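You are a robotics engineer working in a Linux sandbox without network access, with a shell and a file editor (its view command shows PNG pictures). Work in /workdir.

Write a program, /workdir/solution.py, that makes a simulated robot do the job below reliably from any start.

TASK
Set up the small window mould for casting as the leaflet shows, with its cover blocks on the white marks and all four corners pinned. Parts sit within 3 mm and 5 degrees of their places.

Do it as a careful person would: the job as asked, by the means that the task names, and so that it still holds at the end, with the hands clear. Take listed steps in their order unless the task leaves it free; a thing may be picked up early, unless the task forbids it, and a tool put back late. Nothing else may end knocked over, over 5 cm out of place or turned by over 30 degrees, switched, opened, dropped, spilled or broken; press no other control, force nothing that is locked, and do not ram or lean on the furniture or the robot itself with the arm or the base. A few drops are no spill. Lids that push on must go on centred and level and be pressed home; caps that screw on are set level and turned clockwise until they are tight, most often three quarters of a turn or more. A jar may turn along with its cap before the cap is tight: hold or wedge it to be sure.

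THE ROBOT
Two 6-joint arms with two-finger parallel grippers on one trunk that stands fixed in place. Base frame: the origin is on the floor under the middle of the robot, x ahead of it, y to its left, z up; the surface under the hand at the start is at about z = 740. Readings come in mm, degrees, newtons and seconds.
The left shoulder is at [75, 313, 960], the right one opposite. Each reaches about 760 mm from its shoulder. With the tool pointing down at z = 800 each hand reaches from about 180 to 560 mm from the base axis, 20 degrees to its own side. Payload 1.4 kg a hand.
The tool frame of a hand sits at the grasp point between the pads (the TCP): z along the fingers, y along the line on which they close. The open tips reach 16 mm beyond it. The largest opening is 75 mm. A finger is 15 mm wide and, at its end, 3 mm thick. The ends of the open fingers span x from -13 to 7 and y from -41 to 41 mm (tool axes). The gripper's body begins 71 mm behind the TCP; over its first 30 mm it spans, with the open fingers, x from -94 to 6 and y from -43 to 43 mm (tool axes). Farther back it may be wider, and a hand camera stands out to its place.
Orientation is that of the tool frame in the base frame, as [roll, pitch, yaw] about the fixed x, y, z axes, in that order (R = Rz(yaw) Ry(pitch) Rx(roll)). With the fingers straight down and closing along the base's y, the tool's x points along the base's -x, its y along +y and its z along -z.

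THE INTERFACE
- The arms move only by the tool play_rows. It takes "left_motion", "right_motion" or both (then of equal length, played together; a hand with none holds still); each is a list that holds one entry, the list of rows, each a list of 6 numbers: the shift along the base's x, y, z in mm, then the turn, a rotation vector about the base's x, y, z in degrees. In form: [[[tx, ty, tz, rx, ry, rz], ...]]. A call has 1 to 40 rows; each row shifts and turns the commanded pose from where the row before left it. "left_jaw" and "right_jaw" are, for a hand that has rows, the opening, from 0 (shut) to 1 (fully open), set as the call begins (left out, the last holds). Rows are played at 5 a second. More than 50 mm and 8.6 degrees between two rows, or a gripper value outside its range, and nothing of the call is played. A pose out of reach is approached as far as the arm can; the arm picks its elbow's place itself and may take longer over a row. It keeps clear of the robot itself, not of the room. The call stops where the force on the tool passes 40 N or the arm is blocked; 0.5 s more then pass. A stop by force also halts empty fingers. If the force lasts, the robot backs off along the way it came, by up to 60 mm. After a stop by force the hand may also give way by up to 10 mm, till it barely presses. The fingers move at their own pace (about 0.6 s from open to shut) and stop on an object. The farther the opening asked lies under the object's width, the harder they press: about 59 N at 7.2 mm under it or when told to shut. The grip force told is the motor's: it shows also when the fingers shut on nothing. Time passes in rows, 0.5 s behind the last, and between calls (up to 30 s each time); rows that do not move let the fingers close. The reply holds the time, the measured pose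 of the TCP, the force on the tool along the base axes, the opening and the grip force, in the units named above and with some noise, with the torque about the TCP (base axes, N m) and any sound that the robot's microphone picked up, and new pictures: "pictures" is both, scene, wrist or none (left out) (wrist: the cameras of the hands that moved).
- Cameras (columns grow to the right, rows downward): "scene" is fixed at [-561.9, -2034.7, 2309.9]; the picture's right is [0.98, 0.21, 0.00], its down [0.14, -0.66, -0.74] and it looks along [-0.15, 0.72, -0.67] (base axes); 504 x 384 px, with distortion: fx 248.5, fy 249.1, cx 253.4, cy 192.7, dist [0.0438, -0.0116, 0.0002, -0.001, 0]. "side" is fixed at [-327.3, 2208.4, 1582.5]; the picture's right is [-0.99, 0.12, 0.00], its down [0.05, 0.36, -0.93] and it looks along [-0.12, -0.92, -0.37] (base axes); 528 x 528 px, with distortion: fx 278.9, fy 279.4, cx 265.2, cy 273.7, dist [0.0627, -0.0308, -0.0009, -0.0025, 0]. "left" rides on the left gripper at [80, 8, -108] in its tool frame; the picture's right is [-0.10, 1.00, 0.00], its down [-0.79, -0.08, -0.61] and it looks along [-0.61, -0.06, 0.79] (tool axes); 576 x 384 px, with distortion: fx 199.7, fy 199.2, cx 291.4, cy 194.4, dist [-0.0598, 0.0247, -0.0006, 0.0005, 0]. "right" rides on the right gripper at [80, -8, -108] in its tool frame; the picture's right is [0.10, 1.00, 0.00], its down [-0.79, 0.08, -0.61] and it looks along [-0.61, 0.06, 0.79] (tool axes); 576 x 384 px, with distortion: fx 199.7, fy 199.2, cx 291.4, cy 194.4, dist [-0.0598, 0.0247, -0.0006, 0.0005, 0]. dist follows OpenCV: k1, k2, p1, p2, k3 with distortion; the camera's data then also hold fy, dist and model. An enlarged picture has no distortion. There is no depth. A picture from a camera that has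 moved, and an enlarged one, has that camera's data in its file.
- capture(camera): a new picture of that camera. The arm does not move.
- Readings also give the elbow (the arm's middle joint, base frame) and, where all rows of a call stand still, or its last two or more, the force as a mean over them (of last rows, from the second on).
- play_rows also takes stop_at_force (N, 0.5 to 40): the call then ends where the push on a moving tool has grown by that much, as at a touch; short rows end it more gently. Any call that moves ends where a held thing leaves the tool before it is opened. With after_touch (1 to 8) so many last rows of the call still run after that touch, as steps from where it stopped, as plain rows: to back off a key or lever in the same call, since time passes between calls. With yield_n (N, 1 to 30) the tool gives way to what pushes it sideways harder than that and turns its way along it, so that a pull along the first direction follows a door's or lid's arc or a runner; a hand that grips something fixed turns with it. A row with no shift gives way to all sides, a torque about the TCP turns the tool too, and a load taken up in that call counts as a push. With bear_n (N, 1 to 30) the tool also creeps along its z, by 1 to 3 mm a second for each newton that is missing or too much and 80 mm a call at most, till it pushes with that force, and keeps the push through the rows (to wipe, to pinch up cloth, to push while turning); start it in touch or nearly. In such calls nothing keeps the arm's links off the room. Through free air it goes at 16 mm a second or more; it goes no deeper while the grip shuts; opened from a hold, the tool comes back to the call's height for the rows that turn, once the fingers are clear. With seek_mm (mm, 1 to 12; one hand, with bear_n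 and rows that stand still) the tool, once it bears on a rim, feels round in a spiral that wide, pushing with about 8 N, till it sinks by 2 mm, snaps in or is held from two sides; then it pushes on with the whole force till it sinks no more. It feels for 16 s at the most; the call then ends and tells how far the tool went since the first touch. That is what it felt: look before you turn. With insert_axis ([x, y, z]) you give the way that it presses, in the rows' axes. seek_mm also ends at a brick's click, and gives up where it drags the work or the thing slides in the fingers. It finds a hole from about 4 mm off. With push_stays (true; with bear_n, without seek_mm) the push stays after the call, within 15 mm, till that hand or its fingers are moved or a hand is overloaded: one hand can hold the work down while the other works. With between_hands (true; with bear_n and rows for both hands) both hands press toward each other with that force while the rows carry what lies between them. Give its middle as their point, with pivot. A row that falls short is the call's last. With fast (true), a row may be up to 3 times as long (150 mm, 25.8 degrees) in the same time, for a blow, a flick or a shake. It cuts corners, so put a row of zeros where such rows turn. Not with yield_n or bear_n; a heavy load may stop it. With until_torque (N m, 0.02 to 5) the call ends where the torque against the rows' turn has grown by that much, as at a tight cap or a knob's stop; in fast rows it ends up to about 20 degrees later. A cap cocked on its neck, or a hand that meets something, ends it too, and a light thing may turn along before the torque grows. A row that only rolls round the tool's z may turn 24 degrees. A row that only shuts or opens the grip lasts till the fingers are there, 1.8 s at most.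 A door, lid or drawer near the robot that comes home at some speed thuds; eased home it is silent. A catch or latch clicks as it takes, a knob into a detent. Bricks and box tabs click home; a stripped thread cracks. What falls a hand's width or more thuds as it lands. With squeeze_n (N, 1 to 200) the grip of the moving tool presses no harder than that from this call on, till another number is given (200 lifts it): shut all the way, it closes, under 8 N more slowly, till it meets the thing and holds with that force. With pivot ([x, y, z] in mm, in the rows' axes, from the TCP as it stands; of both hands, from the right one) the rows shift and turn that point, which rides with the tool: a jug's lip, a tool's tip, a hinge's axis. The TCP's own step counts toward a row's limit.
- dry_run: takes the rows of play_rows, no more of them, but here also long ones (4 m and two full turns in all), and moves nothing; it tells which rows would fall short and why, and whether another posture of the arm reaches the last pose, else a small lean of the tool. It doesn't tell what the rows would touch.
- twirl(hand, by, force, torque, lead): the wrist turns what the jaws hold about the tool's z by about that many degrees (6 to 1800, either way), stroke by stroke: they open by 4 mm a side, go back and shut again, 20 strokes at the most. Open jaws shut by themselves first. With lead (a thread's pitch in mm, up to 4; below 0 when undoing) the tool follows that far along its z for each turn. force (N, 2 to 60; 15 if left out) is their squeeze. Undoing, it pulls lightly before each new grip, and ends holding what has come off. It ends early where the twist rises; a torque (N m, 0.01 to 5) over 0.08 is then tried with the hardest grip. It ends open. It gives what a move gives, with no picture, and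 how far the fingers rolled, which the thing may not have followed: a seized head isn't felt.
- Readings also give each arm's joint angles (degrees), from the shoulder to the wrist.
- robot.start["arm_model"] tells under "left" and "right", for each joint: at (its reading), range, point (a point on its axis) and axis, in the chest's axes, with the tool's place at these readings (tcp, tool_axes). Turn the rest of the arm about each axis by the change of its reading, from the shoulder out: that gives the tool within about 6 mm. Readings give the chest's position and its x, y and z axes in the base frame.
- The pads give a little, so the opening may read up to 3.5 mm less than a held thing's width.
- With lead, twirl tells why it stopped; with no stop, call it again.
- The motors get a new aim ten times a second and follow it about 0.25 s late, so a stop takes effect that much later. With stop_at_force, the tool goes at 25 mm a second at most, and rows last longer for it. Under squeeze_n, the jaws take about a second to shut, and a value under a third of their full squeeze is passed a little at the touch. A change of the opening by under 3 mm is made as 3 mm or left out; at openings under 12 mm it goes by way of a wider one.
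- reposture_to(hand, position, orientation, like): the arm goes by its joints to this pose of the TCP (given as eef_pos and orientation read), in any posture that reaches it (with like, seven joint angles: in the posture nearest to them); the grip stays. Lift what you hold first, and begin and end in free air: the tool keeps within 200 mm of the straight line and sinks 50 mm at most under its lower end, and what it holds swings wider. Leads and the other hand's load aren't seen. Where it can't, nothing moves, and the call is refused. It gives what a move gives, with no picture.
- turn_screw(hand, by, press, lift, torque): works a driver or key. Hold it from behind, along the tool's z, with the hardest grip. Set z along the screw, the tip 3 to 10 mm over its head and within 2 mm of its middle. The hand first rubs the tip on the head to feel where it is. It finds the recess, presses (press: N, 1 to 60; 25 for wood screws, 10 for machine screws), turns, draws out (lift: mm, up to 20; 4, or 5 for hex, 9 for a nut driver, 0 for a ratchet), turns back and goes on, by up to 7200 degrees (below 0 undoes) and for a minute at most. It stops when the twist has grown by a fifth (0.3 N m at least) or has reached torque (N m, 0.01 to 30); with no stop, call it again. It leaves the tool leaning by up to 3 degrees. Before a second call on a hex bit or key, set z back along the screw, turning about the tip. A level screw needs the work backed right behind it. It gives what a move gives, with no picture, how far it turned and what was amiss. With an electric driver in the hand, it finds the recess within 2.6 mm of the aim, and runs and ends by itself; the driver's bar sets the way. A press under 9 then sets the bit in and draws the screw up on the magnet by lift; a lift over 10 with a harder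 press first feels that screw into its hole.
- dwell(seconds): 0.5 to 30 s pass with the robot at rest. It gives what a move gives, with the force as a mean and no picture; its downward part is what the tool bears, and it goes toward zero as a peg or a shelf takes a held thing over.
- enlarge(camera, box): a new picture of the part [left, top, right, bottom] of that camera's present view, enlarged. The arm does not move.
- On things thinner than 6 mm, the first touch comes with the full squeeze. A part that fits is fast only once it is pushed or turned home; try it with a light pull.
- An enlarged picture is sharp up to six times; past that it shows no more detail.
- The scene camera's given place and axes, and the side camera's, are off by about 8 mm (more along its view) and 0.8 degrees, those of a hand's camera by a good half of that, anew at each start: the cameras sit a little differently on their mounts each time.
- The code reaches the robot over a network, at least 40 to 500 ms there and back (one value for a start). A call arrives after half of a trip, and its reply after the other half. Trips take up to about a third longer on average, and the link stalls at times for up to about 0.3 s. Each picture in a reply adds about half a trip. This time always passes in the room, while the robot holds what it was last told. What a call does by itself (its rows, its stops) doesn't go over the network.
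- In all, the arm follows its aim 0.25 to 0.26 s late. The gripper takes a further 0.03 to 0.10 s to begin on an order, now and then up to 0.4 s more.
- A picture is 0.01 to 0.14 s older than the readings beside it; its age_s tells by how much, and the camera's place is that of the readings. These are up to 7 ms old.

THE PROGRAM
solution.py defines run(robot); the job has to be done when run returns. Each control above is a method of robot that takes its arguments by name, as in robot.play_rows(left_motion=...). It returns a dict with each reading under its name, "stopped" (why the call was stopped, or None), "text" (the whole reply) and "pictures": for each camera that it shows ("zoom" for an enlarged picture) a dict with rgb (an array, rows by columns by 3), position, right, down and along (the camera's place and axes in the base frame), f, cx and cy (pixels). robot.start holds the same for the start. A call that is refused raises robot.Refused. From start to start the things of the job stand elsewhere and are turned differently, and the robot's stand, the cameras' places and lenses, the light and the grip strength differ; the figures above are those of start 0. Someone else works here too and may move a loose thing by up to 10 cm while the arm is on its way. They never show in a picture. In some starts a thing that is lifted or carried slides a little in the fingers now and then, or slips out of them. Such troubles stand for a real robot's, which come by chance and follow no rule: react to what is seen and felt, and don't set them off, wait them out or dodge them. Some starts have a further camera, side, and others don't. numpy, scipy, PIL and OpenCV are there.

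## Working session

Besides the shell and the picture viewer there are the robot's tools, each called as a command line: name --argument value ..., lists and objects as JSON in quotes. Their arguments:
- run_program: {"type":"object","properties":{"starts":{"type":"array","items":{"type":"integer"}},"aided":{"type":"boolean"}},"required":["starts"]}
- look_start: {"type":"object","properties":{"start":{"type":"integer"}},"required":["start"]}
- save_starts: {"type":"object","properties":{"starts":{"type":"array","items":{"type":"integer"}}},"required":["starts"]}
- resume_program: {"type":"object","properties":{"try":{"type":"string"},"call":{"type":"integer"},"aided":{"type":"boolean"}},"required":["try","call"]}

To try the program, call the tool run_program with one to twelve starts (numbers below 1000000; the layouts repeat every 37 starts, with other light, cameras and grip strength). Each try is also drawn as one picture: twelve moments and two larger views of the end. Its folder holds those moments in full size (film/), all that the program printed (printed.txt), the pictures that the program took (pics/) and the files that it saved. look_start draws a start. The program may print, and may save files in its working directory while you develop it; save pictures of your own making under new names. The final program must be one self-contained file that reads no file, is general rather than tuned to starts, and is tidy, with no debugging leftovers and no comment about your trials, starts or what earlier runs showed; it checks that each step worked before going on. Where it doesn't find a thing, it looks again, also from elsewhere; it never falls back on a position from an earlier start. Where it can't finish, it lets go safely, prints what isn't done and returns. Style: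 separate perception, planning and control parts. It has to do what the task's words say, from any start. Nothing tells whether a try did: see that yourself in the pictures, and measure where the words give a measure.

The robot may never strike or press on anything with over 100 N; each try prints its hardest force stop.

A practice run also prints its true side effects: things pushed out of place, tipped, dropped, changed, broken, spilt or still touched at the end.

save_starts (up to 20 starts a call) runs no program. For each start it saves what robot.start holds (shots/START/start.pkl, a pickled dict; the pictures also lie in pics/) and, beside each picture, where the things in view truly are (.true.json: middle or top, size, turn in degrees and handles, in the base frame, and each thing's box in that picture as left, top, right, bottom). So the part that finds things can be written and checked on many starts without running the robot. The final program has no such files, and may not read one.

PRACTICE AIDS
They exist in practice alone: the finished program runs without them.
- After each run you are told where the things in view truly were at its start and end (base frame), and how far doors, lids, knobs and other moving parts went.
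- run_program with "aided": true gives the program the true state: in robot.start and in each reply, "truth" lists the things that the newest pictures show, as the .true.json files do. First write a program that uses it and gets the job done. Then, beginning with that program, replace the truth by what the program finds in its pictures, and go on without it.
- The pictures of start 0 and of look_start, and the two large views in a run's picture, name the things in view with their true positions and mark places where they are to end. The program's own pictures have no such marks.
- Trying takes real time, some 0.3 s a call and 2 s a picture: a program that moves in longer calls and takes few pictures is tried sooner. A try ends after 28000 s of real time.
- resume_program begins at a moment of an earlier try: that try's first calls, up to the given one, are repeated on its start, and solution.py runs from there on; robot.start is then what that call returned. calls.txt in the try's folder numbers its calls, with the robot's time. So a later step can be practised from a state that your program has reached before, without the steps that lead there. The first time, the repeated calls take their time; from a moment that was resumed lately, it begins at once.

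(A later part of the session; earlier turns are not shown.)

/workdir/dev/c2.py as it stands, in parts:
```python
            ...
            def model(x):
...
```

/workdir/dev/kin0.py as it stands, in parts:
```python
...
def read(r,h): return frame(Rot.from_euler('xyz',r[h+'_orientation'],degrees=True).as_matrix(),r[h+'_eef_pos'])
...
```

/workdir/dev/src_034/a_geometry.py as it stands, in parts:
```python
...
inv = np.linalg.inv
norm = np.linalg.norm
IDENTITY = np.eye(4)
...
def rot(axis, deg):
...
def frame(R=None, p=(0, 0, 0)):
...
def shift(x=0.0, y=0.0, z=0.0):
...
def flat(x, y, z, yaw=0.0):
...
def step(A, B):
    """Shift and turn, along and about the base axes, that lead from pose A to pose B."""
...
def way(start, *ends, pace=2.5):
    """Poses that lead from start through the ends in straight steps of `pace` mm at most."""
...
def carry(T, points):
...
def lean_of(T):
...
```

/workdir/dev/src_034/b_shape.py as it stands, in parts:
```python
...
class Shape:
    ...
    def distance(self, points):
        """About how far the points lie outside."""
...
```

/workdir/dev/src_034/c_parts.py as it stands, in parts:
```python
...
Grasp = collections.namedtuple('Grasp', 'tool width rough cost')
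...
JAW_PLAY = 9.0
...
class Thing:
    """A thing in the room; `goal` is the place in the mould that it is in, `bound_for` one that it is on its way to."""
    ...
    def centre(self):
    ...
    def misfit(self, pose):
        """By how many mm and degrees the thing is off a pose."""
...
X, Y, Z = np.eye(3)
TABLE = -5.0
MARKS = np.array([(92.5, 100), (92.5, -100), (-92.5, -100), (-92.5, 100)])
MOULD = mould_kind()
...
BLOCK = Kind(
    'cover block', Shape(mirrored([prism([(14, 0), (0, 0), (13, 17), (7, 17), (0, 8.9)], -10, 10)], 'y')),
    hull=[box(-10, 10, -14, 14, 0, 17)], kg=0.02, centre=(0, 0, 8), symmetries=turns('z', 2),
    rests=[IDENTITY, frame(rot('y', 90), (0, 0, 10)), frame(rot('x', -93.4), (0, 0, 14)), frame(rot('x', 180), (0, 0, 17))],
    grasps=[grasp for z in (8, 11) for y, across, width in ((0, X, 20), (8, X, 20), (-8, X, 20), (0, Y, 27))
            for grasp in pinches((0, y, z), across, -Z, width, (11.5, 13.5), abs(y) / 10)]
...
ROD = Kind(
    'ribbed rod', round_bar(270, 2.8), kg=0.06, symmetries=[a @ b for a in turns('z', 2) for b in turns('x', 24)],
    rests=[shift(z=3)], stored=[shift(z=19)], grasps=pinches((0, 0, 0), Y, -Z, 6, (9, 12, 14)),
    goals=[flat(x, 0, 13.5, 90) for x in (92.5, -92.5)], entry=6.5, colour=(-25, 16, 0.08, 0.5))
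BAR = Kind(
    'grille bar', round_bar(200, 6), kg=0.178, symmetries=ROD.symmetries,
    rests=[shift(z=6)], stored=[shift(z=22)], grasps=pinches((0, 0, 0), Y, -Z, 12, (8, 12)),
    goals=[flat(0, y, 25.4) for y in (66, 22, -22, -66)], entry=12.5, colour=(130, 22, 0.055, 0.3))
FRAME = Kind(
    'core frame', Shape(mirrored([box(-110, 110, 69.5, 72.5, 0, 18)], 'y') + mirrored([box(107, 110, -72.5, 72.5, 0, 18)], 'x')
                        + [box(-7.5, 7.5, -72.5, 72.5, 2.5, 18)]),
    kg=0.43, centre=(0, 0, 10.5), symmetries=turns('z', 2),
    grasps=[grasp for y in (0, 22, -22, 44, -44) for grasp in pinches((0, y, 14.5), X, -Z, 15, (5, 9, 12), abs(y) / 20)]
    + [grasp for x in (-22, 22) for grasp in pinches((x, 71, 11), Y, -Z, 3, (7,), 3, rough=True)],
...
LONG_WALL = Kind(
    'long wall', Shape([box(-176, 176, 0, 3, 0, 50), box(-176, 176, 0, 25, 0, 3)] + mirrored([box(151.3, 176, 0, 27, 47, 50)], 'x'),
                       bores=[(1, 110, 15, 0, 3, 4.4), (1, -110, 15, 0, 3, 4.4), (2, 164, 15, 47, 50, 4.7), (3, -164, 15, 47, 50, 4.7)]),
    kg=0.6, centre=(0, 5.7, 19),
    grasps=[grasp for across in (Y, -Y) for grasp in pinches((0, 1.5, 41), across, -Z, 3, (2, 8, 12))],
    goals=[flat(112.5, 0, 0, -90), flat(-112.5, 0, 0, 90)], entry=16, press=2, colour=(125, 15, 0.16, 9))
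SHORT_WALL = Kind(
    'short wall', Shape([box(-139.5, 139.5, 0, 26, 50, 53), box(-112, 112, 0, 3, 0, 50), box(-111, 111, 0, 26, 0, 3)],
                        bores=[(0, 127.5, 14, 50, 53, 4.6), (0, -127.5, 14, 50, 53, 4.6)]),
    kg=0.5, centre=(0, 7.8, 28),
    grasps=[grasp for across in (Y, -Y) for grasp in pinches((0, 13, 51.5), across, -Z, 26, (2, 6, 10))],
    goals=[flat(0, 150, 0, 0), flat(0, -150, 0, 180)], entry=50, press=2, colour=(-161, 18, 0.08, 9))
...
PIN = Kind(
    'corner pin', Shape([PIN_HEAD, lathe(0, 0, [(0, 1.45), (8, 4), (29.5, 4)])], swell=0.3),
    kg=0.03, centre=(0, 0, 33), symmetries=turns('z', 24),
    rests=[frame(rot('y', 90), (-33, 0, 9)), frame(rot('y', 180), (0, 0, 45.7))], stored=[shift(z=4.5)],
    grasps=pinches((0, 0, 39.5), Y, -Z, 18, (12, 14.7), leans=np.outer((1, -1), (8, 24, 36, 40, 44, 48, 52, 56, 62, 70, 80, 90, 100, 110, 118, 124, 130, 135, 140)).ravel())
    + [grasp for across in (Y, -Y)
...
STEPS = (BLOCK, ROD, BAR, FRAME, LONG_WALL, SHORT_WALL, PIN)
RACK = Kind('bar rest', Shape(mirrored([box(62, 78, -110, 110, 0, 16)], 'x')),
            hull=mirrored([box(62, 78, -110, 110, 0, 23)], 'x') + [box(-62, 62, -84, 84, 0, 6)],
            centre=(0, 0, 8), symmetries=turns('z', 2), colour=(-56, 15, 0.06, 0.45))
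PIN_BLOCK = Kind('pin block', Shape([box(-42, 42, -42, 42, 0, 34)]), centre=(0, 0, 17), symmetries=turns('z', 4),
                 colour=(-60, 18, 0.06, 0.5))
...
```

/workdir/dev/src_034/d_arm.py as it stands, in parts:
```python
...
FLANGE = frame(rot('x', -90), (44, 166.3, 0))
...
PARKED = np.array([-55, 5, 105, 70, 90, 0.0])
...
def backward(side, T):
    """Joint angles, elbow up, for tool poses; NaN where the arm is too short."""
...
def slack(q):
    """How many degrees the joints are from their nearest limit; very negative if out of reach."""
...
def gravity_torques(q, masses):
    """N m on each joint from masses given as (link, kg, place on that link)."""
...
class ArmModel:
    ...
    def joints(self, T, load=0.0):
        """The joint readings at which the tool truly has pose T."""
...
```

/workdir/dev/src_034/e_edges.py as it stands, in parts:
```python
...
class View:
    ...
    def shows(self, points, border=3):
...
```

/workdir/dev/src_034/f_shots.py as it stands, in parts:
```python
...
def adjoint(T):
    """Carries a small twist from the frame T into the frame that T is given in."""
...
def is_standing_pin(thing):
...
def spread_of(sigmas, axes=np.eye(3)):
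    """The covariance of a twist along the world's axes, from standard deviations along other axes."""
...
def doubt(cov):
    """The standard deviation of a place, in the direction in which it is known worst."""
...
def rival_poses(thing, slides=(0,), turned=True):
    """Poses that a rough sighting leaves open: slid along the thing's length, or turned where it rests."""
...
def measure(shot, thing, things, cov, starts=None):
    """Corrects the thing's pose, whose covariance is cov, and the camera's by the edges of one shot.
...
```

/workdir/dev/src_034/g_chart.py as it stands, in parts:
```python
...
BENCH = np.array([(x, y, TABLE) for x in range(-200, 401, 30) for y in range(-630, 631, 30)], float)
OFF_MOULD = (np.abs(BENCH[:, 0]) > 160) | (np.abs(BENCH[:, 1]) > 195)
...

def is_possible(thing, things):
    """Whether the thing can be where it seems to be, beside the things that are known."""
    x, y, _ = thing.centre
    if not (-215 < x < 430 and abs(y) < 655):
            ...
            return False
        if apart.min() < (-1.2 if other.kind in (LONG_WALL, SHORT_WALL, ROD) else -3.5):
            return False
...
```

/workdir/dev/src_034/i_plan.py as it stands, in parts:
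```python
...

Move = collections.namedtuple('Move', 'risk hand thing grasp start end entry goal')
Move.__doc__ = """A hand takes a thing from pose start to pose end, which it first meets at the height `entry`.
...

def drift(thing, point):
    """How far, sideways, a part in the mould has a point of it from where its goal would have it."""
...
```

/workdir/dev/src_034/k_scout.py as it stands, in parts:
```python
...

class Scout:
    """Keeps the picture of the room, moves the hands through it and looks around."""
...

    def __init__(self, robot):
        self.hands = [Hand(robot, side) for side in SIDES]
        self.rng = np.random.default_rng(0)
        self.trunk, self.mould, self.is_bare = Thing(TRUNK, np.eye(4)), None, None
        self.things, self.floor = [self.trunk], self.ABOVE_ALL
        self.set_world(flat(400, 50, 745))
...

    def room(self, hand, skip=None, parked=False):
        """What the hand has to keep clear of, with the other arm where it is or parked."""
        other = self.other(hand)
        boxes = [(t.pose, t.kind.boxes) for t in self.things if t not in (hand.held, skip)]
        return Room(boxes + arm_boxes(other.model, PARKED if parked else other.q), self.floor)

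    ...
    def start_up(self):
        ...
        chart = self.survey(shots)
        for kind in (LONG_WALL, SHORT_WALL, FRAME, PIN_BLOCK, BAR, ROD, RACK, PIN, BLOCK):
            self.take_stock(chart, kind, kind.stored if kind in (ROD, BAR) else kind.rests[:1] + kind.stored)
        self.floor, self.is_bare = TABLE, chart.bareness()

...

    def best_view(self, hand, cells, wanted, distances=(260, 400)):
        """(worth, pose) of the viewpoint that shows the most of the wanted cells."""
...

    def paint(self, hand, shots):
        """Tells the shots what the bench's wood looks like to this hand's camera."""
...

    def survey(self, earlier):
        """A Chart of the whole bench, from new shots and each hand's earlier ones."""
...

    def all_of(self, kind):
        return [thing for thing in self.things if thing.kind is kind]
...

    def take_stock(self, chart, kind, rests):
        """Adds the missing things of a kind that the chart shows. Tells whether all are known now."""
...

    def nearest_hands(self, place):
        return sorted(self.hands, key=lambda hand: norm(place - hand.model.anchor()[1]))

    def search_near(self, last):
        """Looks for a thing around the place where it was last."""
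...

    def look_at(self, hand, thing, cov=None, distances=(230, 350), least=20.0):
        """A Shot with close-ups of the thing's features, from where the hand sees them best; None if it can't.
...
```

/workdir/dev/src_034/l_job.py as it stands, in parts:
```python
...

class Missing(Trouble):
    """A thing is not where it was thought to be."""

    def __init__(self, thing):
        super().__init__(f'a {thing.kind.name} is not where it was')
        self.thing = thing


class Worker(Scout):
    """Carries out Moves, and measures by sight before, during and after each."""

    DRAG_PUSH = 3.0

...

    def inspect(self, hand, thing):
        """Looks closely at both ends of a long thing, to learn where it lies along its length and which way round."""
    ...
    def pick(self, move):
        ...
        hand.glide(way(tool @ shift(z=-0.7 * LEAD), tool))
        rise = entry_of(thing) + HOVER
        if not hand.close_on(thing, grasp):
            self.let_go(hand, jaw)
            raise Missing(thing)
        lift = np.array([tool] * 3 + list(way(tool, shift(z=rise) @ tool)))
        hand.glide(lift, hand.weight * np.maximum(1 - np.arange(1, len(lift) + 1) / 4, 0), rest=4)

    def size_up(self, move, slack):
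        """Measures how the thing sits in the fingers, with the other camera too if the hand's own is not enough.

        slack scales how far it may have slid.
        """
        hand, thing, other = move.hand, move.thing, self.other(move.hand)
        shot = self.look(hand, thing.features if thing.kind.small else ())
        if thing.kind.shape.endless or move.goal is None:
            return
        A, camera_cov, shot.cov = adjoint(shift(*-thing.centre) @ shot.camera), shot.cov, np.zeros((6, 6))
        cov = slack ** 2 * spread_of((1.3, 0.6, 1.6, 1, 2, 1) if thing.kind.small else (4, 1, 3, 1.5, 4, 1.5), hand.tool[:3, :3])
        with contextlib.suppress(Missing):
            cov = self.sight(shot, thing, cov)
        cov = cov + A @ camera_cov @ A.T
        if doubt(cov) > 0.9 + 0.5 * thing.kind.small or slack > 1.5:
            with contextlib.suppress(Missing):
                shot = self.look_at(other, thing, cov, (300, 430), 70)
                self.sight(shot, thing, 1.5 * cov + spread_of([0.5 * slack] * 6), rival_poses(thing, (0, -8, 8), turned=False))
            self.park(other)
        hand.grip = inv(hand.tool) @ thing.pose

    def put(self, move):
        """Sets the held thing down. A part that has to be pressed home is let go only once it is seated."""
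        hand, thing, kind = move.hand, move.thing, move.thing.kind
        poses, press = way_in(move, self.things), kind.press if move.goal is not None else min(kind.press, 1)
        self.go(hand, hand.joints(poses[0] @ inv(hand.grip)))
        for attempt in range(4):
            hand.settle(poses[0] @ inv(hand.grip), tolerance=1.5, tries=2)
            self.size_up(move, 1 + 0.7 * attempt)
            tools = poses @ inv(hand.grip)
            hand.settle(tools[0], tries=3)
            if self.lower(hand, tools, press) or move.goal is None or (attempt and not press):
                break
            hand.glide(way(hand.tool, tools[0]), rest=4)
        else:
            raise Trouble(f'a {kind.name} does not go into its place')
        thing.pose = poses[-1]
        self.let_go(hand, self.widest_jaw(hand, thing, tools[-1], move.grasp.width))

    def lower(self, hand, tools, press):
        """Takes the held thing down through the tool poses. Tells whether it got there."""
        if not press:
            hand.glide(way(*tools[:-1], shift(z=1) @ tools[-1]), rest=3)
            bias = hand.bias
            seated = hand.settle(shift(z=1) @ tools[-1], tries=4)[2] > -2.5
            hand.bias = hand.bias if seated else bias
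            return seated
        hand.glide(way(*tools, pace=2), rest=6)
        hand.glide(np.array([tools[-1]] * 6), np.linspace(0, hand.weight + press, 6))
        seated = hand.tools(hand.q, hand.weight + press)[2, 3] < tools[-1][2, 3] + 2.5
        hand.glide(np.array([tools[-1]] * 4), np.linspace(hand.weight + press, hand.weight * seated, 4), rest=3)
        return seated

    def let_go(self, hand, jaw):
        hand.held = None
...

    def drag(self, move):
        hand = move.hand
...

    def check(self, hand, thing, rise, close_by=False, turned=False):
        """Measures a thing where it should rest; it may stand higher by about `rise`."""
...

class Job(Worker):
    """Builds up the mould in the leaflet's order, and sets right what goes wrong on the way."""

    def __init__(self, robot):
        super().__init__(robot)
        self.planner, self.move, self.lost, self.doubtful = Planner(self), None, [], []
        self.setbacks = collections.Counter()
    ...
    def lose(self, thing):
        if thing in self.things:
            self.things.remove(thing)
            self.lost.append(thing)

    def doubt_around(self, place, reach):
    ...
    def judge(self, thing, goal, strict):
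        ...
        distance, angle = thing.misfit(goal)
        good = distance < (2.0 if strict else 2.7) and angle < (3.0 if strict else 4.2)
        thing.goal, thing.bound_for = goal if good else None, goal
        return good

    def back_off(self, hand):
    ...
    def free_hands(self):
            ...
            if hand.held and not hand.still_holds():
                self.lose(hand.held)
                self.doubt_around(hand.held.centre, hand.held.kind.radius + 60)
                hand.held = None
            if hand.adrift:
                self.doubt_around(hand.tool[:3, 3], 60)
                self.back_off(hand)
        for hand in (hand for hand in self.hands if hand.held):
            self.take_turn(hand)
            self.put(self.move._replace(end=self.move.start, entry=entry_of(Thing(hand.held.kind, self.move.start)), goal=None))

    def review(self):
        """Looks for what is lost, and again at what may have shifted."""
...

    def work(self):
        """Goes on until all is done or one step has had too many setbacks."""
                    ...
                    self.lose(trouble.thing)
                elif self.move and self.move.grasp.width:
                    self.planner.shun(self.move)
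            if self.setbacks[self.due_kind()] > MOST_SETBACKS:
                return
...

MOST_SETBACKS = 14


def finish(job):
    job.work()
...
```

```bash
cd /workdir && cat > dev/ed.py <<'E'
def path(f): return f if f.startswith('dev/') else 'src/'+f+('' if f.endswith('.py') else '.py')
def sub(f,a,b):
    f=path(f); s=open(f).read(); assert s.count(a)==1,(f,a[:80],s.count(a)); open(f,'w').write(s.replace(a,b))
def cut(f,a,b,new):
    f=path(f); s=open(f).read(); i=s.index(a); j=s.index(b,i) if b else len(s); open(f,'w').write(s[:i]+new+s[j:])
E
PYTHONPATH=dev python dev/ee.py 2>&1 | tail -2 | cut -c1-200; cat > dev/ee.py <<'E'
from ed import *
f='g_chart'
sub(f,'''def is_possible(thing, things):
    """Whether the thing can be where it seems to be, beside the things that are known."""
''','''def is_possible(thing, things, strict=True):
    """Whether the thing can be where it seems to be, beside the things that are known."""
''')
sub(f,"(-1.2 if other.kind in","(-1.2 if strict and other.kind in")
sub(f,"if is_possible(guess[1], fixtures))","if is_possible(guess[1], fixtures, not fallen))")
sub(f,'''        if len(accepted) < count and merit > (0.9 if kind.small else 0.7) - 0.1 * fallen and is_possible(thing, things + accepted):
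            accepted.append(thing)
    return accepted
''','''        if merit > (0.9 if kind.small else 0.7) - 0.1 * fallen and is_possible(thing, things + accepted, not fallen):
            accepted.append(thing)
    return accepted[:count]
''')
sub(f,'''            if rest is kind.rests[0] or not holder_known or come_to_rest(Thing(kind, pose), ground, 6):
''','''            held_up = rest is kind.rests[0] or not holder_known or come_to_rest(Thing(kind, pose), ground, 6)
            if held_up and (np.abs(carry(pose, kind.centre)[:2]) > PLATE).any():
''')
sub('c_parts',"TABLE = -5.0\n","TABLE, PLATE = -5.0, np.array([150, 185])\n")

cut('i_plan','Move = collections','def drift(','''Move = collections.namedtuple('Move', 'risk hand thing grasp start end entry goal onward', defaults=[None])
Move.__doc__ = """A hand takes a thing from pose start to pose end, which it first meets at the height `entry`.

If there is an onward Move, the end is in the air and the other hand takes over there.
"""
Stand = collections.namedtuple('Stand', 'pose entry goal risks symmetry')
Stand.__doc__ = """A pose in which a thing is or could be, and for each hand and grasp its risk and the symmetry to use."""

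LEAD = 35.0         # the empty hand comes and goes this far along its fingers
HOVER = 12.0        # a held thing is measured this high above where it first meets the mould
MOVE_RISK = 3.0     # what any move counts, on the scale of the risks below
TIP_CORNERS = np.array([(6, 0, 15.5, 1), (-6.5, 0, 15.5, 1)])
HAND_CORNERS = np.array([(x, y, z, 1) for x, wide, z in ((-94, 43, -68), (102, 10, -113)) for y in (wide, -wide)])


def clears(kind, grasp):
    """Whether the open hand stays clear of the thing itself."""
    balls = hand_balls(grasp.width + JAW_PLAY)
    return (kind.shape.distance(carry(grasp.tool, balls[:, :3])) - balls[:, 3]).min() > 2


@functools.cache
def usable_grasps(kind):
    return [grasp for grasp in kind.grasps if clears(kind, grasp)]


def tip_heights(tools, widths):
    """The height of the lowest corner of the open fingertips."""
    return (tools[..., 2, :] @ TIP_CORNERS.T).min(-1) - np.abs(tools[..., 2, 1]) * (widths / 2 + 2.5)


def tool_risks(hand, room, kg, tools, widths, rise, slop=0.0):
    """The risk of bringing the hand to each tool pose, opened for the width, and lifting a load from there.

    A fingertip may just brush the table, and other things by `slop` mm.
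    Without a room, this is a quick and hopeful estimate from the arm's reach.
    """
    lowest = np.minimum(tip_heights(tools, widths) + 2, (tools[:, 2] @ HAND_CORNERS.T).min(1)) - TABLE
    index, risks = np.flatnonzero((tools[:, 2, 2] < -0.35) & (lowest > 1)), np.full(len(tools), np.inf)
    tools, widths, tight = tools[index], widths[index], np.exp(-lowest[index] / 1.8)
    spare = slack(backward(hand.side, inv(hand.model.stand) @ tools) - hand.model.x[6:12]) + 1
    for poses in (tools, tools @ shift(z=-LEAD), moved(tools, rise * Z)) if room else ():
        for width in np.unique(widths):
            some = np.flatnonzero((spare > 1.5) & (tight < 0.65) & (widths == width))
            if len(some):
                qs = hand.model.joints(poses[some])
                sag = gravity_torques(qs, [(5, kg, FLANGE[:3, 3])]) / hand.STIFFNESS
                spare[some] = np.minimum.reduce([spare[some], slack(qs), slack(qs - sag) + 1])
                balls = hand_balls(width + JAW_PLAY)
                gaps = room.gaps(poses[some], balls, cap=12, floor=False) + slop
                tight[some] += np.exp(-np.maximum(np.minimum(gaps, body_gaps(hand.side, qs - sag, balls, 12)), 0) / 1.8)
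    risk = 4 * tight + 3 * np.exp(-np.maximum(spare, 0) / 3) + 1 + tools[:, 2, 2]
    risks[index] = np.where((spare > 1.5) & (tight < 0.65), risk, np.inf)
    return risks


def nips(thing, hand, room, slop, count=20):
    """The best rough grasps of a small thing where it lies: askew, with tilted jaws, or by its near edge."""
    kind, grasps, tools = thing.kind, [], []
    corners, middle = carry(thing.pose, kind.painted.corners), carry(thing.pose, kind.middle)
    heading = np.degrees(np.arctan2(*(middle - hand.model.shoulder_place)[1::-1]))
    for yaw, lean, spin, short in itertools.product((0, 9, -9, 20, -20, 40, -40, 65, -65, 90, -90), (0, 20, 38, 48, 53, 56, 58, 60, 62),
                                                    (0, 15, -15, 30, -30, 42, -42, 55, -55), (0, 3, 6)):
        R = tool_turn(heading + yaw, lean) @ rot('z', spin)
        across = (corners - middle) @ R[:, 1]
        width = 2 * round(np.ptp(across) / 2)
        tool = frame(R, middle + R[:, 1] * (across.min() + across.max()) / 2) @ shift(0.5, 0, -12.5 - short)
        raised = max(corners[:, 2].min() - tip_heights(tool, width), 0)
        tools.append(shift(z=raised) @ tool)
        grasps.append(Grasp(inv(thing.pose) @ tools[-1], width, True, 3.5 + width / 10 + short / 2.5 + raised / 2 + 3 * abs(R[2, 1])))
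    risks = tool_risks(hand, room, kind.kg, np.array(tools), np.array([grasp.width for grasp in grasps]), HOVER, slop)
    order = np.argsort(risks + [grasp.cost for grasp in grasps])[:np.isfinite(risks).sum()]
    return list(itertools.islice((grasps[i] for i in order if clears(kind, grasps[i])), count))


def free_places(kind, rest, room, is_bare, rng, count):
    """Random poses in which a thing could be set down to rest so, on the bench or on the mould's plate."""
    size = 40 * count
    places = np.c_[rng.uniform((-190, -520), (370, 520), (size, 2)), np.zeros(size)]
    yaws = np.where(rng.uniform(size=size) < 0.5, rng.uniform(0, 360, size), 90 * rng.integers(4, size=size))
    rest = shift(*-carry(rest, kind.centre)[:2]) @ rest
    poses = np.array([flat(*place, yaw) @ rest for place, yaw in zip(places, yaws)])
    feet = (poses[:, :2, :3] @ kind.outline.T + poses[:, :2, 3:]).transpose(0, 2, 1)
    on_plate = (np.abs(feet) < PLATE - 4).all((1, 2))
    poses[~on_plate, 2, 3] += TABLE
    free = room.gaps(moved(poses, 12 * Z), held_balls(kind, IDENTITY), cap=13) > 11.5
    return poses[free & (on_plate | (is_bare(feet).mean(1) > 0.8))][:count]


def entry_of(thing):
    """How far a thing has to rise to come clear of what it rests in."""
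    if is_standing_pin(thing):
        return PIN.entry
    in_mould = any(norm(thing.centre - carry(goal, thing.kind.centre)) < 20 for goal in thing.kind.goals)
    return thing.kind.entry if in_mould else 6.0


def obstacle_over(thing, others, lowest):
    """One of the others that the thing would meet on rising straight up, from `lowest` mm above its pose on."""
    for rise, other in itertools.product(np.arange(lowest, entry_of(thing) + HOVER, 6), others):
        if other is not thing and other.centre[2] > thing.centre[2] + lowest - 25 * (lowest == 0):
            least = 5 if lowest == 0 and other.goal is None else 0.5
            if distances_between(Thing(thing.kind, shift(z=rise) @ thing.pose), other).min() < least:
                return other
    return None


class Transport:
    """The ways in which the hands could take one thing from where it is to other Stands.

    Grasps like those of the shunned Moves count as riskier.
    """

    def __init__(self, scout, thing, shunned, slop, nipping=False):
        self.scout, self.thing, self.hands, self.slop = scout, thing, scout.hands, slop
        self.rooms = [scout.room(hand, thing, PARKED) for hand in self.hands]
        self.grasps = usable_grasps(thing.kind) + [
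            grasp for hand, room in zip(self.hands, self.rooms) if nipping for grasp in nips(thing, hand, room, slop)]
        self.tools, self.widths, self.rough, costs = (np.array(column) for column in zip(*self.grasps))
        self.costs = np.tile(MOVE_RISK + costs, (2, 1))
        for move in (move for move in shunned if move.thing.kind is thing.kind):
            alike = norm(self.tools[:, :3, :3] - move.grasp.tool[:3, :3], axis=(1, 2)) < 0.3
            self.costs[self.hands.index(move.hand)] += 0.3 + 1.2 * alike
        self.start = self.stand(thing.pose, entry_of(thing))

    @property
    def awkwardness(self):
        """The least risk of picking the thing up."""
        return (self.start.risks + self.costs).min() - MOVE_RISK

    def stand(self, pose, entry, goal=None, chosen=True, rooms=None):
        kind = self.thing.kind
        tools = pose @ kind.symmetries[:, None] @ self.tools
        risks = np.full((2, *tools.shape[:2]), np.inf)
        chosen = np.broadcast_to(chosen & ~(self.rough & (goal is not None)), self.costs.shape)
        for row, some, hand, room in zip(risks, chosen, self.hands, rooms or self.rooms):
            found = tool_risks(hand, room, kind.kg, tools[:, some].reshape(-1, 4, 4), np.tile(self.widths[some], len(tools)),
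                               entry + HOVER, self.slop * (pose is self.thing.pose))
            row[:, some] = found.reshape(len(tools), -1)
        return Stand(pose, entry, goal, risks.min(1), risks.argmin(1))

    def move(self, start, end):
        """The least risky Move from Stand to Stand."""
        risks = start.risks + end.risks + self.costs
        h, g = np.unravel_index(np.argmin(risks), risks.shape)
        poses = (stand.pose @ self.thing.kind.symmetries[stand.symmetry[h, g]] for stand in (start, end))
        return Move(risks[h, g], self.hands[h], self.thing, self.grasps[g], *poses, end.entry, end.goal)

    def by_way_of(self, spots, start, end, chosen, direct):
        """The first Move on the safest way from Stand to Stand, on which the thing may be set down at spots and taken anew.

        Spots are rated hopefully until they come to lie on the best way. Returns None if there is no way.
        """
        stands = [self.stand(*spot, chosen=chosen, rooms=(None, None)) for spot in spots] + [end]
        risks = np.array([stand.risks for stand in stands])
        toll = np.array([norm(pose[:2, 3]) / 400 + (entry == 0) for pose, entry in spots])
        unchecked, last = np.r_[np.ones(len(spots), bool), False], len(spots)
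        for count in range(200 if spots else 0):
            left = np.r_[np.full(last, np.inf), 0]
            for _ in range(4):
                onward = (risks + left[:, None, None]).min(0) + self.costs
                left[:-1] = (risks[:-1] + onward).min((1, 2)) + toll + unchecked[:-1] * count / 8
            totals = (start.risks + self.costs + risks).min((1, 2)) + left
            chain = [np.argmin(totals if direct else totals[:-1])]
            if not np.isfinite(totals[chain[0]]):
                return None
            while chain[-1] != last:
                chain.append(np.argmin((risks[chain[-1]] + self.costs + risks).min((1, 2)) + left))
            if not unchecked[chain].any():
                return self.move(start, stands[chain[0]])._replace(risk=totals[chain[0]])
            for k in (k for k in chain if unchecked[k]):
                stands[k] = self.stand(*spots[k], chosen=chosen)
                risks[k], unchecked[k] = stands[k].risks, False
        return None

    def roundabout(self, start, goal, direct=True, aside=False):
        """The first Move on a way to the goal that leads over other places, or None. `aside` keeps these off the plate."""
        kind, scout, end = self.thing.kind, self.scout, self.stand(goal, self.thing.kind.entry, goal)
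        if np.isinf(start.risks.min() + end.risks.min()):
            return None
        spots = [(other, kind.entry) for other in scout.open_goals(kind) if other is not goal and kind.shape.endless and not aside]
        for rests, chosen in ((kind.rests[:1], np.isfinite(start.risks) | np.isfinite(end.risks)), (kind.rests, True)):
            for rest in rests:
                places = free_places(kind, rest, self.rooms[0], scout.is_bare, scout.rng, 500 // len(rests))
                spots += [(pose, 0.0) for pose in places if not aside or (np.abs(pose[:2, 3]) > PLATE).any()]
            move = self.by_way_of(spots, start, end, chosen, direct and not aside)
            if move:
                return move
        return None

    def handover(self, goal):
        """A Move in which one hand lifts and turns a toppled thing, for the other to take it and stand it up; or None."""
        rng, kind, offers = self.scout.rng, self.thing.kind, []
        for place, yaw, roll in rng.uniform(((-90, -90, 140), (0, 0, 0), (20, 20, 20)), ((120, 90, 220), (360,) * 3, (70,) * 3), (600, 3, 3)):
            pose = frame(rot('z', yaw[0]) @ rot('x', roll[0]), place)
            air = self.stand(pose, 0.0, rooms=(None, None))
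            giving, taking = (self.start.risks + air.risks + self.costs).min(1), (air.risks + self.costs)[:, ~self.rough].min(1)
            offers += [(giving[h] + taking[1 - h], h, pose) for h in (0, 1)]
        for risk, h, pose in sorted(offers, key=lambda offer: offer[0])[:12]:
            giver, gives = self.hands[h], (np.arange(2) == h)[:, None]
            lift = self.move(self.start, self.stand(pose, 0.0, chosen=gives))
            if np.isfinite(lift.risk):
                beside = self.scout.room(self.hands[1 - h], self.thing, giver.model.joints(lift.end @ lift.grasp.tool))
                air = self.stand(pose, 0.0, chosen=~gives & ~self.rough, rooms=(beside, beside))
                onward = self.roundabout(air, goal, direct=False)
                if onward:
                    return lift._replace(onward=onward)
        return None


class Planner:
    """Chooses the next Move in the room that a Scout keeps."""

    def __init__(self, scout):
        self.scout, self.shunned = scout, []

    def next_move(self, kind, only=None):
        """A Move towards filling the goals of a kind, or None. What is in the way is taken away first.

        Only if nothing else helps may the fingers brush what lies beside the thing.
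        """
        goals, loose = self.scout.open_goals(kind), [t for t in self.scout.all_of(kind) if t.goal is None]
        others = [t for t in self.scout.things if t.kind in STEPS and (t.goal is None or STEPS.index(t.kind) > STEPS.index(kind))]
        blocking = [t for t in (obstacle_over(Thing(kind, goal), others, 0) for goal in goals) if t]
        uncovered = [t for t in loose if obstacle_over(t, others, 3) is None]
        due = [t for t in loose if t is only] or blocking or [t for t in loose if any(t.bound_for is goal for goal in goals)]
        thing = (due or uncovered or loose)[0]
        for _ in range(3):
            cover = obstacle_over(thing, others, 3)
            thing, due = (cover, [cover]) if cover else (thing, due)
        free = [goal for goal in goals if obstacle_over(Thing(kind, goal), [t for t in others if t is not thing], 0) is None]
        for slop in (0, 3, 7):
            if thing.kind is not kind or not free:
                move = self.detour(thing, thing.kind.goals[0] if thing.goal is None else thing.goal, slop, aside=True)
            else:
                move = (due and self.towards([thing], [goal for goal in free if goal is thing.bound_for], slop)
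                        or due and self.towards([thing], free, slop) or self.towards(uncovered, free, slop))
            if move:
                return move
        return None

    def towards(self, things, goals, slop):
        """The next Move that one of the things makes towards one of the goals: the hardest goal first, if all can be filled."""
        easy, options = 2 * MOVE_RISK + 2, []
        for thing in things if goals else ():
            ways = Transport(self.scout, thing, self.shunned, slop)
            options.append([(ways.move(ways.start, ways.stand(goal, thing.kind.entry, goal)), ways.awkwardness) for goal in goals])
        direct = [min(column, key=lambda option: (min(option[0].risk, easy), option[1]))[0] for column in zip(*options)]
        for move in sorted(direct, key=lambda move: move.risk * (1 if len(things) < len(goals) else -1)):
            best = move if move.risk <= easy else self.detour(move.thing, move.goal, slop)
            if best:
                move.thing.bound_for = move.goal
                return best
        return None

    def detour(self, thing, goal, slop, aside=False):
        """The first Move on any way to the goal, or None."""
        ways = Transport(self.scout, thing, self.shunned, slop)
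        if thing.kind.small and not is_standing_pin(thing) and ways.awkwardness > 6:
            ways = Transport(self.scout, thing, self.shunned, slop, nipping=True)
        toppled = thing.kind in (LONG_WALL, SHORT_WALL) and lean_of(thing.pose) > 20
        return ways.roundabout(ways.start, goal, aside=aside) or (ways.handover(goal) if toppled else None)


''')

f='k_scout'
sub(f,'''    def room(self, hand, skip=None, parked=False):
        """What the hand has to keep clear of, with the other arm where it is or parked."""
''','''    def room(self, hand, skip=None, others_q=None):
        """What the hand has to keep clear of, with the other arm where it is or at the given joint readings."""
''')
sub(f,"PARKED if parked else other.q","other.q if others_q is None else others_q")
sub(f,"self.things, self.floor = [self.trunk], self.ABOVE_ALL","self.things, self.phantoms, self.floor = [self.trunk], [], self.ABOVE_ALL")
sub(f,'''        for kind in (LONG_WALL, SHORT_WALL, FRAME, PIN_BLOCK, BAR, ROD, RACK, PIN, BLOCK):
            self.take_stock(chart, kind, kind.stored if kind in (ROD, BAR) else kind.rests[:1] + kind.stored)
''','''        for kind in (LONG_WALL, SHORT_WALL, FRAME, PIN_BLOCK, RACK, BAR, ROD, PIN, BLOCK):
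            self.things += find_things(chart, kind, self.things, self.missing(kind))
''')
cut(f,'    def best_view(','    def paint(','''    def best_view(self, hand, cells, wanted, taken, screens):
        """(worth, pose) of the viewpoint that shows the most of the wanted cells, away from the cameras taken so far."""
        targets = cells[self.rng.choice(len(cells), 200, p=wanted / wanted.sum())]
        poses = viewpoints(hand, self.room(hand), targets, (260, 400), self.rng, 400)
        if not len(poses):
            return 0.0, None
        cameras, share = poses @ hand.model.seat, 1 / (1 + np.abs(hand.joints(poses) - hand.q).max(1) / 400)
        for camera in taken:
            share *= np.minimum(0.5 + norm(cameras[:, :3, 3] - camera[:3, 3], axis=1) / 300, 1)
        best = np.argsort(-share * (view_worth(cameras, cells, self.screens) @ wanted))[:60 if screens else 1]
        worth = share[best] * (view_worth(cameras[best], cells, self.screens + screens) @ wanted)
        return worth.max(), poses[best[np.argmax(worth)]]

    def sweep(self, hand, cells, wanted, views, enough=3.0):
        """Shots that cover the wanted cells; what they show is struck off."""
        self.take_turn(hand)
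        screens, taken = [(t.kind.shape, t.pose, 0) for t in self.things if t.goal is not None and t.kind in (LONG_WALL, SHORT_WALL)], []
        for _ in range(views):
            worth, pose = self.best_view(hand, cells, wanted, taken, screens)
            if worth < enough:
                return
            self.go(hand, hand.joints(pose))
            shot = self.look(hand)
            taken.append(shot.camera)
            wanted *= 1 - 0.8 * view_worth(shot.camera[None], cells, self.screens)[0] * shot.shows(cells, self.things)
            yield shot

''')
cut(f,'    def survey(','    def all_of','''    def surface(self):
        """Places all over the bench, just above whatever is known to be there."""
        return np.c_[BENCH[:, :2], ground_map(self.things)(BENCH[:, :2]) + 6]

    def survey(self, earlier, cells=OFF_MOULD):
        """A Chart of these cells of the bench, from new shots and each hand's earlier ones."""
        shots = []
        for hand, side in zip(self.hands[::-1], (-1, 1)):
            wanted = (side * BENCH[:, 1] > -40) * cells * 1.0
            shots += self.paint(hand, earlier.get(hand, []) + list(self.sweep(hand, self.surface(), wanted, 8)))
        return Chart(shots, self.trunk)

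''')
cut(f,'    def take_stock(','    def nearest_hands','''    def missing(self, kind):
        return max(len(kind.goals), 1) - len(self.all_of(kind))

''')
cut(f,'    def search_near(','    def look_at','')
s=open('src/k_scout.py').read()+'''
    def sight(self, shot, thing, cov, starts=None, least=0.45):
        """Measures the thing in a shot, as far as that shows it. Returns its covariance.

        The thing counts as missing unless the `least` share of its edges is found.
        """
        if shot is None or shot.shows(carry(thing.pose, thing.kind.outline), self.things, thing).mean() < 0.06:
            return cov
        before = thing.pose, shot.camera
        fit, cov = measure(shot, thing, self.things, cov, starts)
        if fit.support < least - 0.1 * thing.kind.shape.endless:
            thing.pose, shot.camera = before
            raise Missing(thing)
        return cov

    def identify(self, thing):
        """Makes sure, by close looks, that a thing which may have tumbled is there, and how it lies."""
        cov, looks = loose_spread(thing), 0
        for hand in self.nearest_hands(thing.centre):
            self.take_turn(hand)
            for _ in range(2 - looks):
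                shot = self.look_at(hand, thing, cov)
                if shot:
                    wide = cov + 0.1 * loose_spread(thing)
                    cov, looks = self.sight(shot, thing, wide, tumbled_poses(thing), least=0.55), looks + 1
            if looks == 2:
                return

    def recover(self, chart, kind):
        """Takes up the missing things of a kind that the chart shows, however they lie. Tells whether there were any."""
        known = len(self.things)
        for thing in find_things(chart, kind, self.things, self.missing(kind) + 2, fallen=True, phantoms=self.phantoms):
            if self.missing(kind):
                with contextlib.suppress(Missing):
                    self.things.append(thing)
                    self.identify(thing)
                    if is_possible(thing, self.things[:-1], strict=False):
                        continue
                self.phantoms.append(self.things.pop())
        return len(self.things) > known

    def search_near(self, last):
        """Looks for a thing around the place where it was last."""
        kind, place, shots = last.kind, last.centre[:2], []
        near = norm(BENCH[:, :2] - place, axis=1) < 110 + kind.radius
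        for hand in self.nearest_hands(last.centre) if near.any() else ():
            fresh = self.paint(hand, list(self.sweep(hand, self.surface()[near], np.ones(near.sum()), 4, enough=1.0)))
            shots += fresh
            if fresh and self.recover(Chart(shots, self.trunk, place - 150 - kind.radius, place + 150 + kind.radius), kind):
                return
'''
open('src/k_scout.py','w').write(s)
sub(f,'class Scout:','''class Missing(Trouble):
    """A thing is not where it was thought to be."""

    def __init__(self, thing):
        super().__init__(f'a {thing.kind.name} is not where it was')
        self.thing = thing


class Scout:''')

f='l_job'
cut(f,'class Missing','class Worker','')
cut(f,'    DRAG_PUSH','    def inspect','')
cut(f,'        rise = entry_of(thing) + HOVER\n','    def put(','''        rise = entry_of(thing) + HOVER
        if not hand.close_on(thing, grasp):
            self.let_go(hand, jaw)
            raise Missing(thing)
        if self.other(hand).held:
            return self.take_over(hand, tool)
        lift = np.array([tool] * 3 + list(way(tool, shift(z=rise) @ tool)))
        hand.glide(lift, hand.weight * np.maximum(1 - np.arange(1, len(lift) + 1) / 4, 0), rest=4)

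    def take_over(self, hand, tool):
        """Shifts the weight of what both hands hold to this one, and takes the other away."""
        giver = self.other(hand)
        last, shares = giver.tool, np.linspace(0, hand.weight, 5)
        hand.glide(np.array([tool] * 5), shares[::-1], rest=3)
        giver.glide(np.array([last] * 5), shares, rest=3)
        self.let_go(giver, giver.opening + 2 * JAW_PLAY)
        self.park(giver)

    def sight_held(self, shot, hand, cov, starts=None):
        """Measures what the hand holds, which may have slid or turned between the pads. Returns None if that fails."""
        thing = hand.held
        with contextlib.suppress(Missing):
            return self.sight(shot, thing, cov, starts, least=0.75)
        with contextlib.suppress(Missing):
            return self.sight(shot, thing, 2 * cov, slipped_poses(thing, hand.tool) if thing.kind.small else starts, least=0.58)

    def size_up(self, hand, slack):
        """Measures how the held thing sits in the fingers, with the other camera too if the hand's own is not enough.

        slack scales how far it may have slid.
        """
        thing, other = hand.held, self.other(hand)
        shot = self.look(hand, thing.features if thing.kind.small else ())
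        if thing.kind.shape.endless:
            return
        A, camera_cov, shot.cov = adjoint(shift(*-thing.centre) @ shot.camera), shot.cov, np.zeros((6, 6))
        prior = slack ** 2 * spread_of((1.3, 0.6, 1.6, 1, 2, 1) if thing.kind.small else (4, 1, 3, 1.5, 4, 1.5), hand.tool[:3, :3])
        own = self.sight_held(shot, hand, prior)
        cov = (prior if own is None else own) + A @ camera_cov @ A.T
        if doubt(cov) > 0.9 + 0.5 * thing.kind.small or slack > 1.5 or norm(step(hand.tool @ hand.grip, thing.pose)) > 6:
            hand.grip = inv(hand.tool) @ thing.pose
            shot, cov = self.look_at(other, thing, cov, (300, 430), 70), 1.5 * cov + spread_of([0.5 * slack] * 6)
            others = self.sight_held(shot, hand, cov, rival_poses(thing, (0, -8, 8), turned=False))
            self.park(other)
            if others is None and own is None:
                raise Trouble(f'a {thing.kind.name} sits wrongly in the fingers')
        hand.grip = inv(hand.tool) @ thing.pose

''')
cut(f,'    def put(','    def lower(','''    def put(self, move):
        """Sets the held thing down. A part that has to be pressed home is let go only once it is seated."""
        hand, thing, kind = move.hand, move.thing, move.thing.kind
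        poses, press = way_in(move, self.things), kind.press if move.goal is not None else min(kind.press, 1)
        self.go(hand, hand.joints(poses[0] @ inv(hand.grip)))
        for attempt in range(4):
            hand.settle(poses[0] @ inv(hand.grip), tolerance=1.5, tries=2)
            if move.goal is None:
                self.look(hand)
            else:
                self.size_up(hand, 1 + 0.6 * attempt)
            tools = poses @ inv(hand.grip)
            hand.settle(tools[0], tries=3)
            if kind is PIN and move.goal is not None:
                seated = self.thread(hand, tools[-1]) and self.lower(hand, np.array([hand.tool, tools[-1]]), press)
            else:
                seated = self.lower(hand, tools, press)
            if seated or move.goal is None or (attempt and not press):
                break
            hand.glide(way(hand.tool, tools[0]), rest=4)
        else:
            raise Trouble(f'a {kind.name} does not go into its place')
        thing.pose = poses[-1]
        self.let_go(hand, self.widest_jaw(hand, thing, tools[-1], move.grasp.width))

    def thread(self, hand, seated):
        """Dips the point of a held pin lightly into its hole. Tells whether it went in."""
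        above, dipped = (shift(z=PIN.entry + height) @ seated for height in (5, -12))
        hand.settle(above, tolerance=0.8, tries=3)
        hand.glide(way(above, dipped, pace=1.5), rest=7)
        return hand.tool[2, 3] < dipped[2, 3] + 7

''')
cut(f,'    def drag(','    def check(','')
cut(f,'    def check(','class Job','''    def check(self, hand, thing, rise, close_by=False):
        """Measures a thing where it should rest; it may stand higher by about `rise`."""
        cov = spread_of((2.5, 2.5, rise, 0.7, 0.7, 5) if thing.kind.small else (2.5, 2.5, rise, rise / 2, rise / 2, 0.7))
        if thing.kind.small and close_by:
            with contextlib.suppress(Missing):
                cov = self.sight(self.look(hand, thing.features), thing, cov, least=0.7)
        for _ in range(2):
            if doubt(cov) > 0.9:
                cov = self.sight(self.look_at(hand, thing, cov), thing, cov, least=0.6 if thing.kind.small else 0.45)

    def carry_out(self, move):
        thing = move.thing
        self.take_turn(move.hand)
        thing.pose, thing.goal, self.move = move.start, None, move
        self.pick(move)
        if move.onward:
            self.go(move.hand, move.hand.joints(move.end @ inv(move.hand.grip)))
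            move.hand.settle(move.end @ inv(move.hand.grip), tolerance=1.5, tries=3)
            self.size_up(move.hand, 1)
            move = move.onward
            self.pick(move._replace(start=thing.pose))
            self.move = move._replace(start=move.end)
        self.put(move)
        if move.grasp.rough and thing.kind.small:
            self.identify(thing)
        else:
            self.check(move.hand, thing, 1.5 if move.entry and not thing.kind.shape.endless else 0.3, close_by=True)


''')
sub(f,'''    def inspect(self''','''    def __init__(self, robot):
        super().__init__(robot)
        self.move = None

    def inspect(self''')
sub(f,"self.planner, self.move, self.lost, self.doubtful = Planner(self), None, [], []","self.planner, self.lost, self.doubtful = Planner(self), [], []")
sub(f,'''        if thing in self.things:
            self.things.remove(thing)
            self.lost.append(thing)
''','''        if thing in self.things and not any(hand.held is thing for hand in self.hands):
            self.things.remove(thing)
            self.lost.append(thing)
            self.phantoms.append(thing)
''')
sub(f,'''        good = distance < (2.0 if strict else 2.7) and angle < (3.0 if strict else 4.2)
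''','''        good = distance < (2.0 if strict else 2.7) and angle < (3.0 if strict else 4.2)
        if thing.kind is PIN:
            good = distance < 5 and angle < 8 and thing.pose[2, 3] < goal[2, 3] + (2.5 if strict else 3.5)
''')
sub(f,'''                self.lose(hand.held)
                self.doubt_around(hand.held.centre, hand.held.kind.radius + 60)
                hand.held = None
''','''                thing, hand.held = hand.held, None
                self.lose(thing)
                self.doubt_around(thing.centre, thing.kind.radius + 60)
''')
sub(f,'''        for hand in (hand for hand in self.hands if hand.held):
            self.take_turn(hand)
            self.put(self.move._replace(end=self.move.start, entry=entry_of(Thing(hand.held.kind, self.move.start)), goal=None))
''','''        for hand in sorted((hand for hand in self.hands if hand.held), key=lambda hand: hand is self.move.hand):
            if self.other(hand).held:
                self.let_go(hand, hand.opening + 2 * JAW_PLAY)
                continue
            self.take_turn(hand)
            move = self.move._replace(hand=hand, end=self.move.start, entry=entry_of(Thing(hand.held.kind, self.move.start)), goal=None)
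            self.put(move)
            self.identify(move.thing)
''')
cut(f,'    def review(','    def work(','''    def book_finds(self):
        """Books the loose parts of the due kind that turn out to be in an open place."""
        kind = self.due_kind()
        for thing in (thing for thing in self.all_of(kind) if thing.goal is None):
            goal = min(self.open_goals(kind), key=lambda goal: thing.misfit(goal)[0])
            if thing.misfit(goal)[0] < 5 and thing.bound_for is None:
                self.judge(thing, goal, strict=True)

    def review(self):
        """Looks for what is lost, and again at what may have shifted."""
        while self.lost:
            self.search_near(self.lost.pop())
            self.book_finds()
        while self.doubtful:
            thing = self.doubtful.pop()
            if thing.goal is not None and thing in self.things:
                hand = self.nearest_hands(thing.centre)[0]
                self.take_turn(hand)
                self.check(hand, thing, 0.3)
                self.judge(thing, thing.goal, strict=False)

    def advance(self, kind):
        """Makes one move towards filling the goals of this kind."""
        loose = [thing for thing in self.all_of(kind) if thing.goal is None]
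        if not loose:
            self.setbacks[kind] += 3
            if not self.recover(self.survey({}, True), kind):
                self.phantoms.clear()
            return self.book_finds()
        move = self.planner.next_move(kind)
        if move and not move.thing.kind.small:
            self.take_turn(move.hand)
            self.inspect(move.hand, move.thing)
            move = self.planner.next_move(kind, move.thing)
        if move is None:
            self.setbacks[kind] += 2
            for thing in loose:
                self.lose(thing)
            raise Trouble(f'no {kind.name} can be taken to its place')
        self.carry_out(move)
        if move.goal is not None and not self.judge(move.thing, move.goal, strict=self.setbacks[kind] < 2):
            raise Trouble(f'a {kind.name} is off its place')
        if move.thing.kind is ROD:
            self.doubt_around(move.thing.centre, 100)

''')
sub(f,'''                elif self.move and self.move.grasp.width:
                    self.planner.shun(self.move)
''','''                if self.move:
                    self.planner.shunned.append(self.move)
''')
sub(f,"> MOST_SETBACKS:","> self.MOST_SETBACKS:")
sub(f,"MOST_SETBACKS = 14\n\n\n","")
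sub(f,'''on the way."""

    def __init__''','''on the way."""

    MOST_SETBACKS = 18

    def __init__''')
E
PYTHONPATH=dev python dev/ee.py 2>&1 | tail -2 | cut -c1-200; python dev/mk.py dev/hooks.py; cat dev/g8.py | head -30
```

```text
built 2533 lines
import sys; sys.path.insert(0,'dev')
from lib import *
def prepared(f):
    D=loaddata(f); W,things=true_things(D); S=shots_of(D); fixed=[Thing(MOULD,np.eye(4)),Thing(TRUNK,W),Thing(BENCH_BACK,np.eye(4))]
    S=[sh for side in SIDES for sh in [x for x in S if x.side==side][3:]]
    for side in SIDES:
        w=np.median([t for sh in S if sh.side==side for t in [wood_tones(sh,fixed)] if t is not None],0)
        for sh in S:
            if sh.side==side: sh.wood=w
    return S,things,fixed
if __name__=='__main__':
    S,things,fixed=prepared(RUNS[int(sys.argv[1])]); C=Chart(S,fixed[1]); ims=[]
    for k in (None,)+STEPS+(RACK,PIN_BLOCK):
        t=time.time()
        if k is None: L=C.layer(None,TABLE)
        else:
            G=C.guesses(k,shift(z=TABLE)@(k.stored if k in(ROD,BAR) else k.rests)[0],7); L=list(C.layers.values())[-1]
            tr=[x for x in things if x.kind is k]
            print(k.name,len(tr),round(time.time()-t,1),[f'{sc:.2f}:{min([norm(carry(P,k.centre)-x.centre) for x in tr]+[999]):.0f}' for sc,P in G])
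        im=np.dstack([L*255]*3).astype(np.uint8); cv2.putText(im,k.name if k else 'wood',(5,20),0,.6,(255,255,0),1); ims.append(im)
    grid(ims,3)
```

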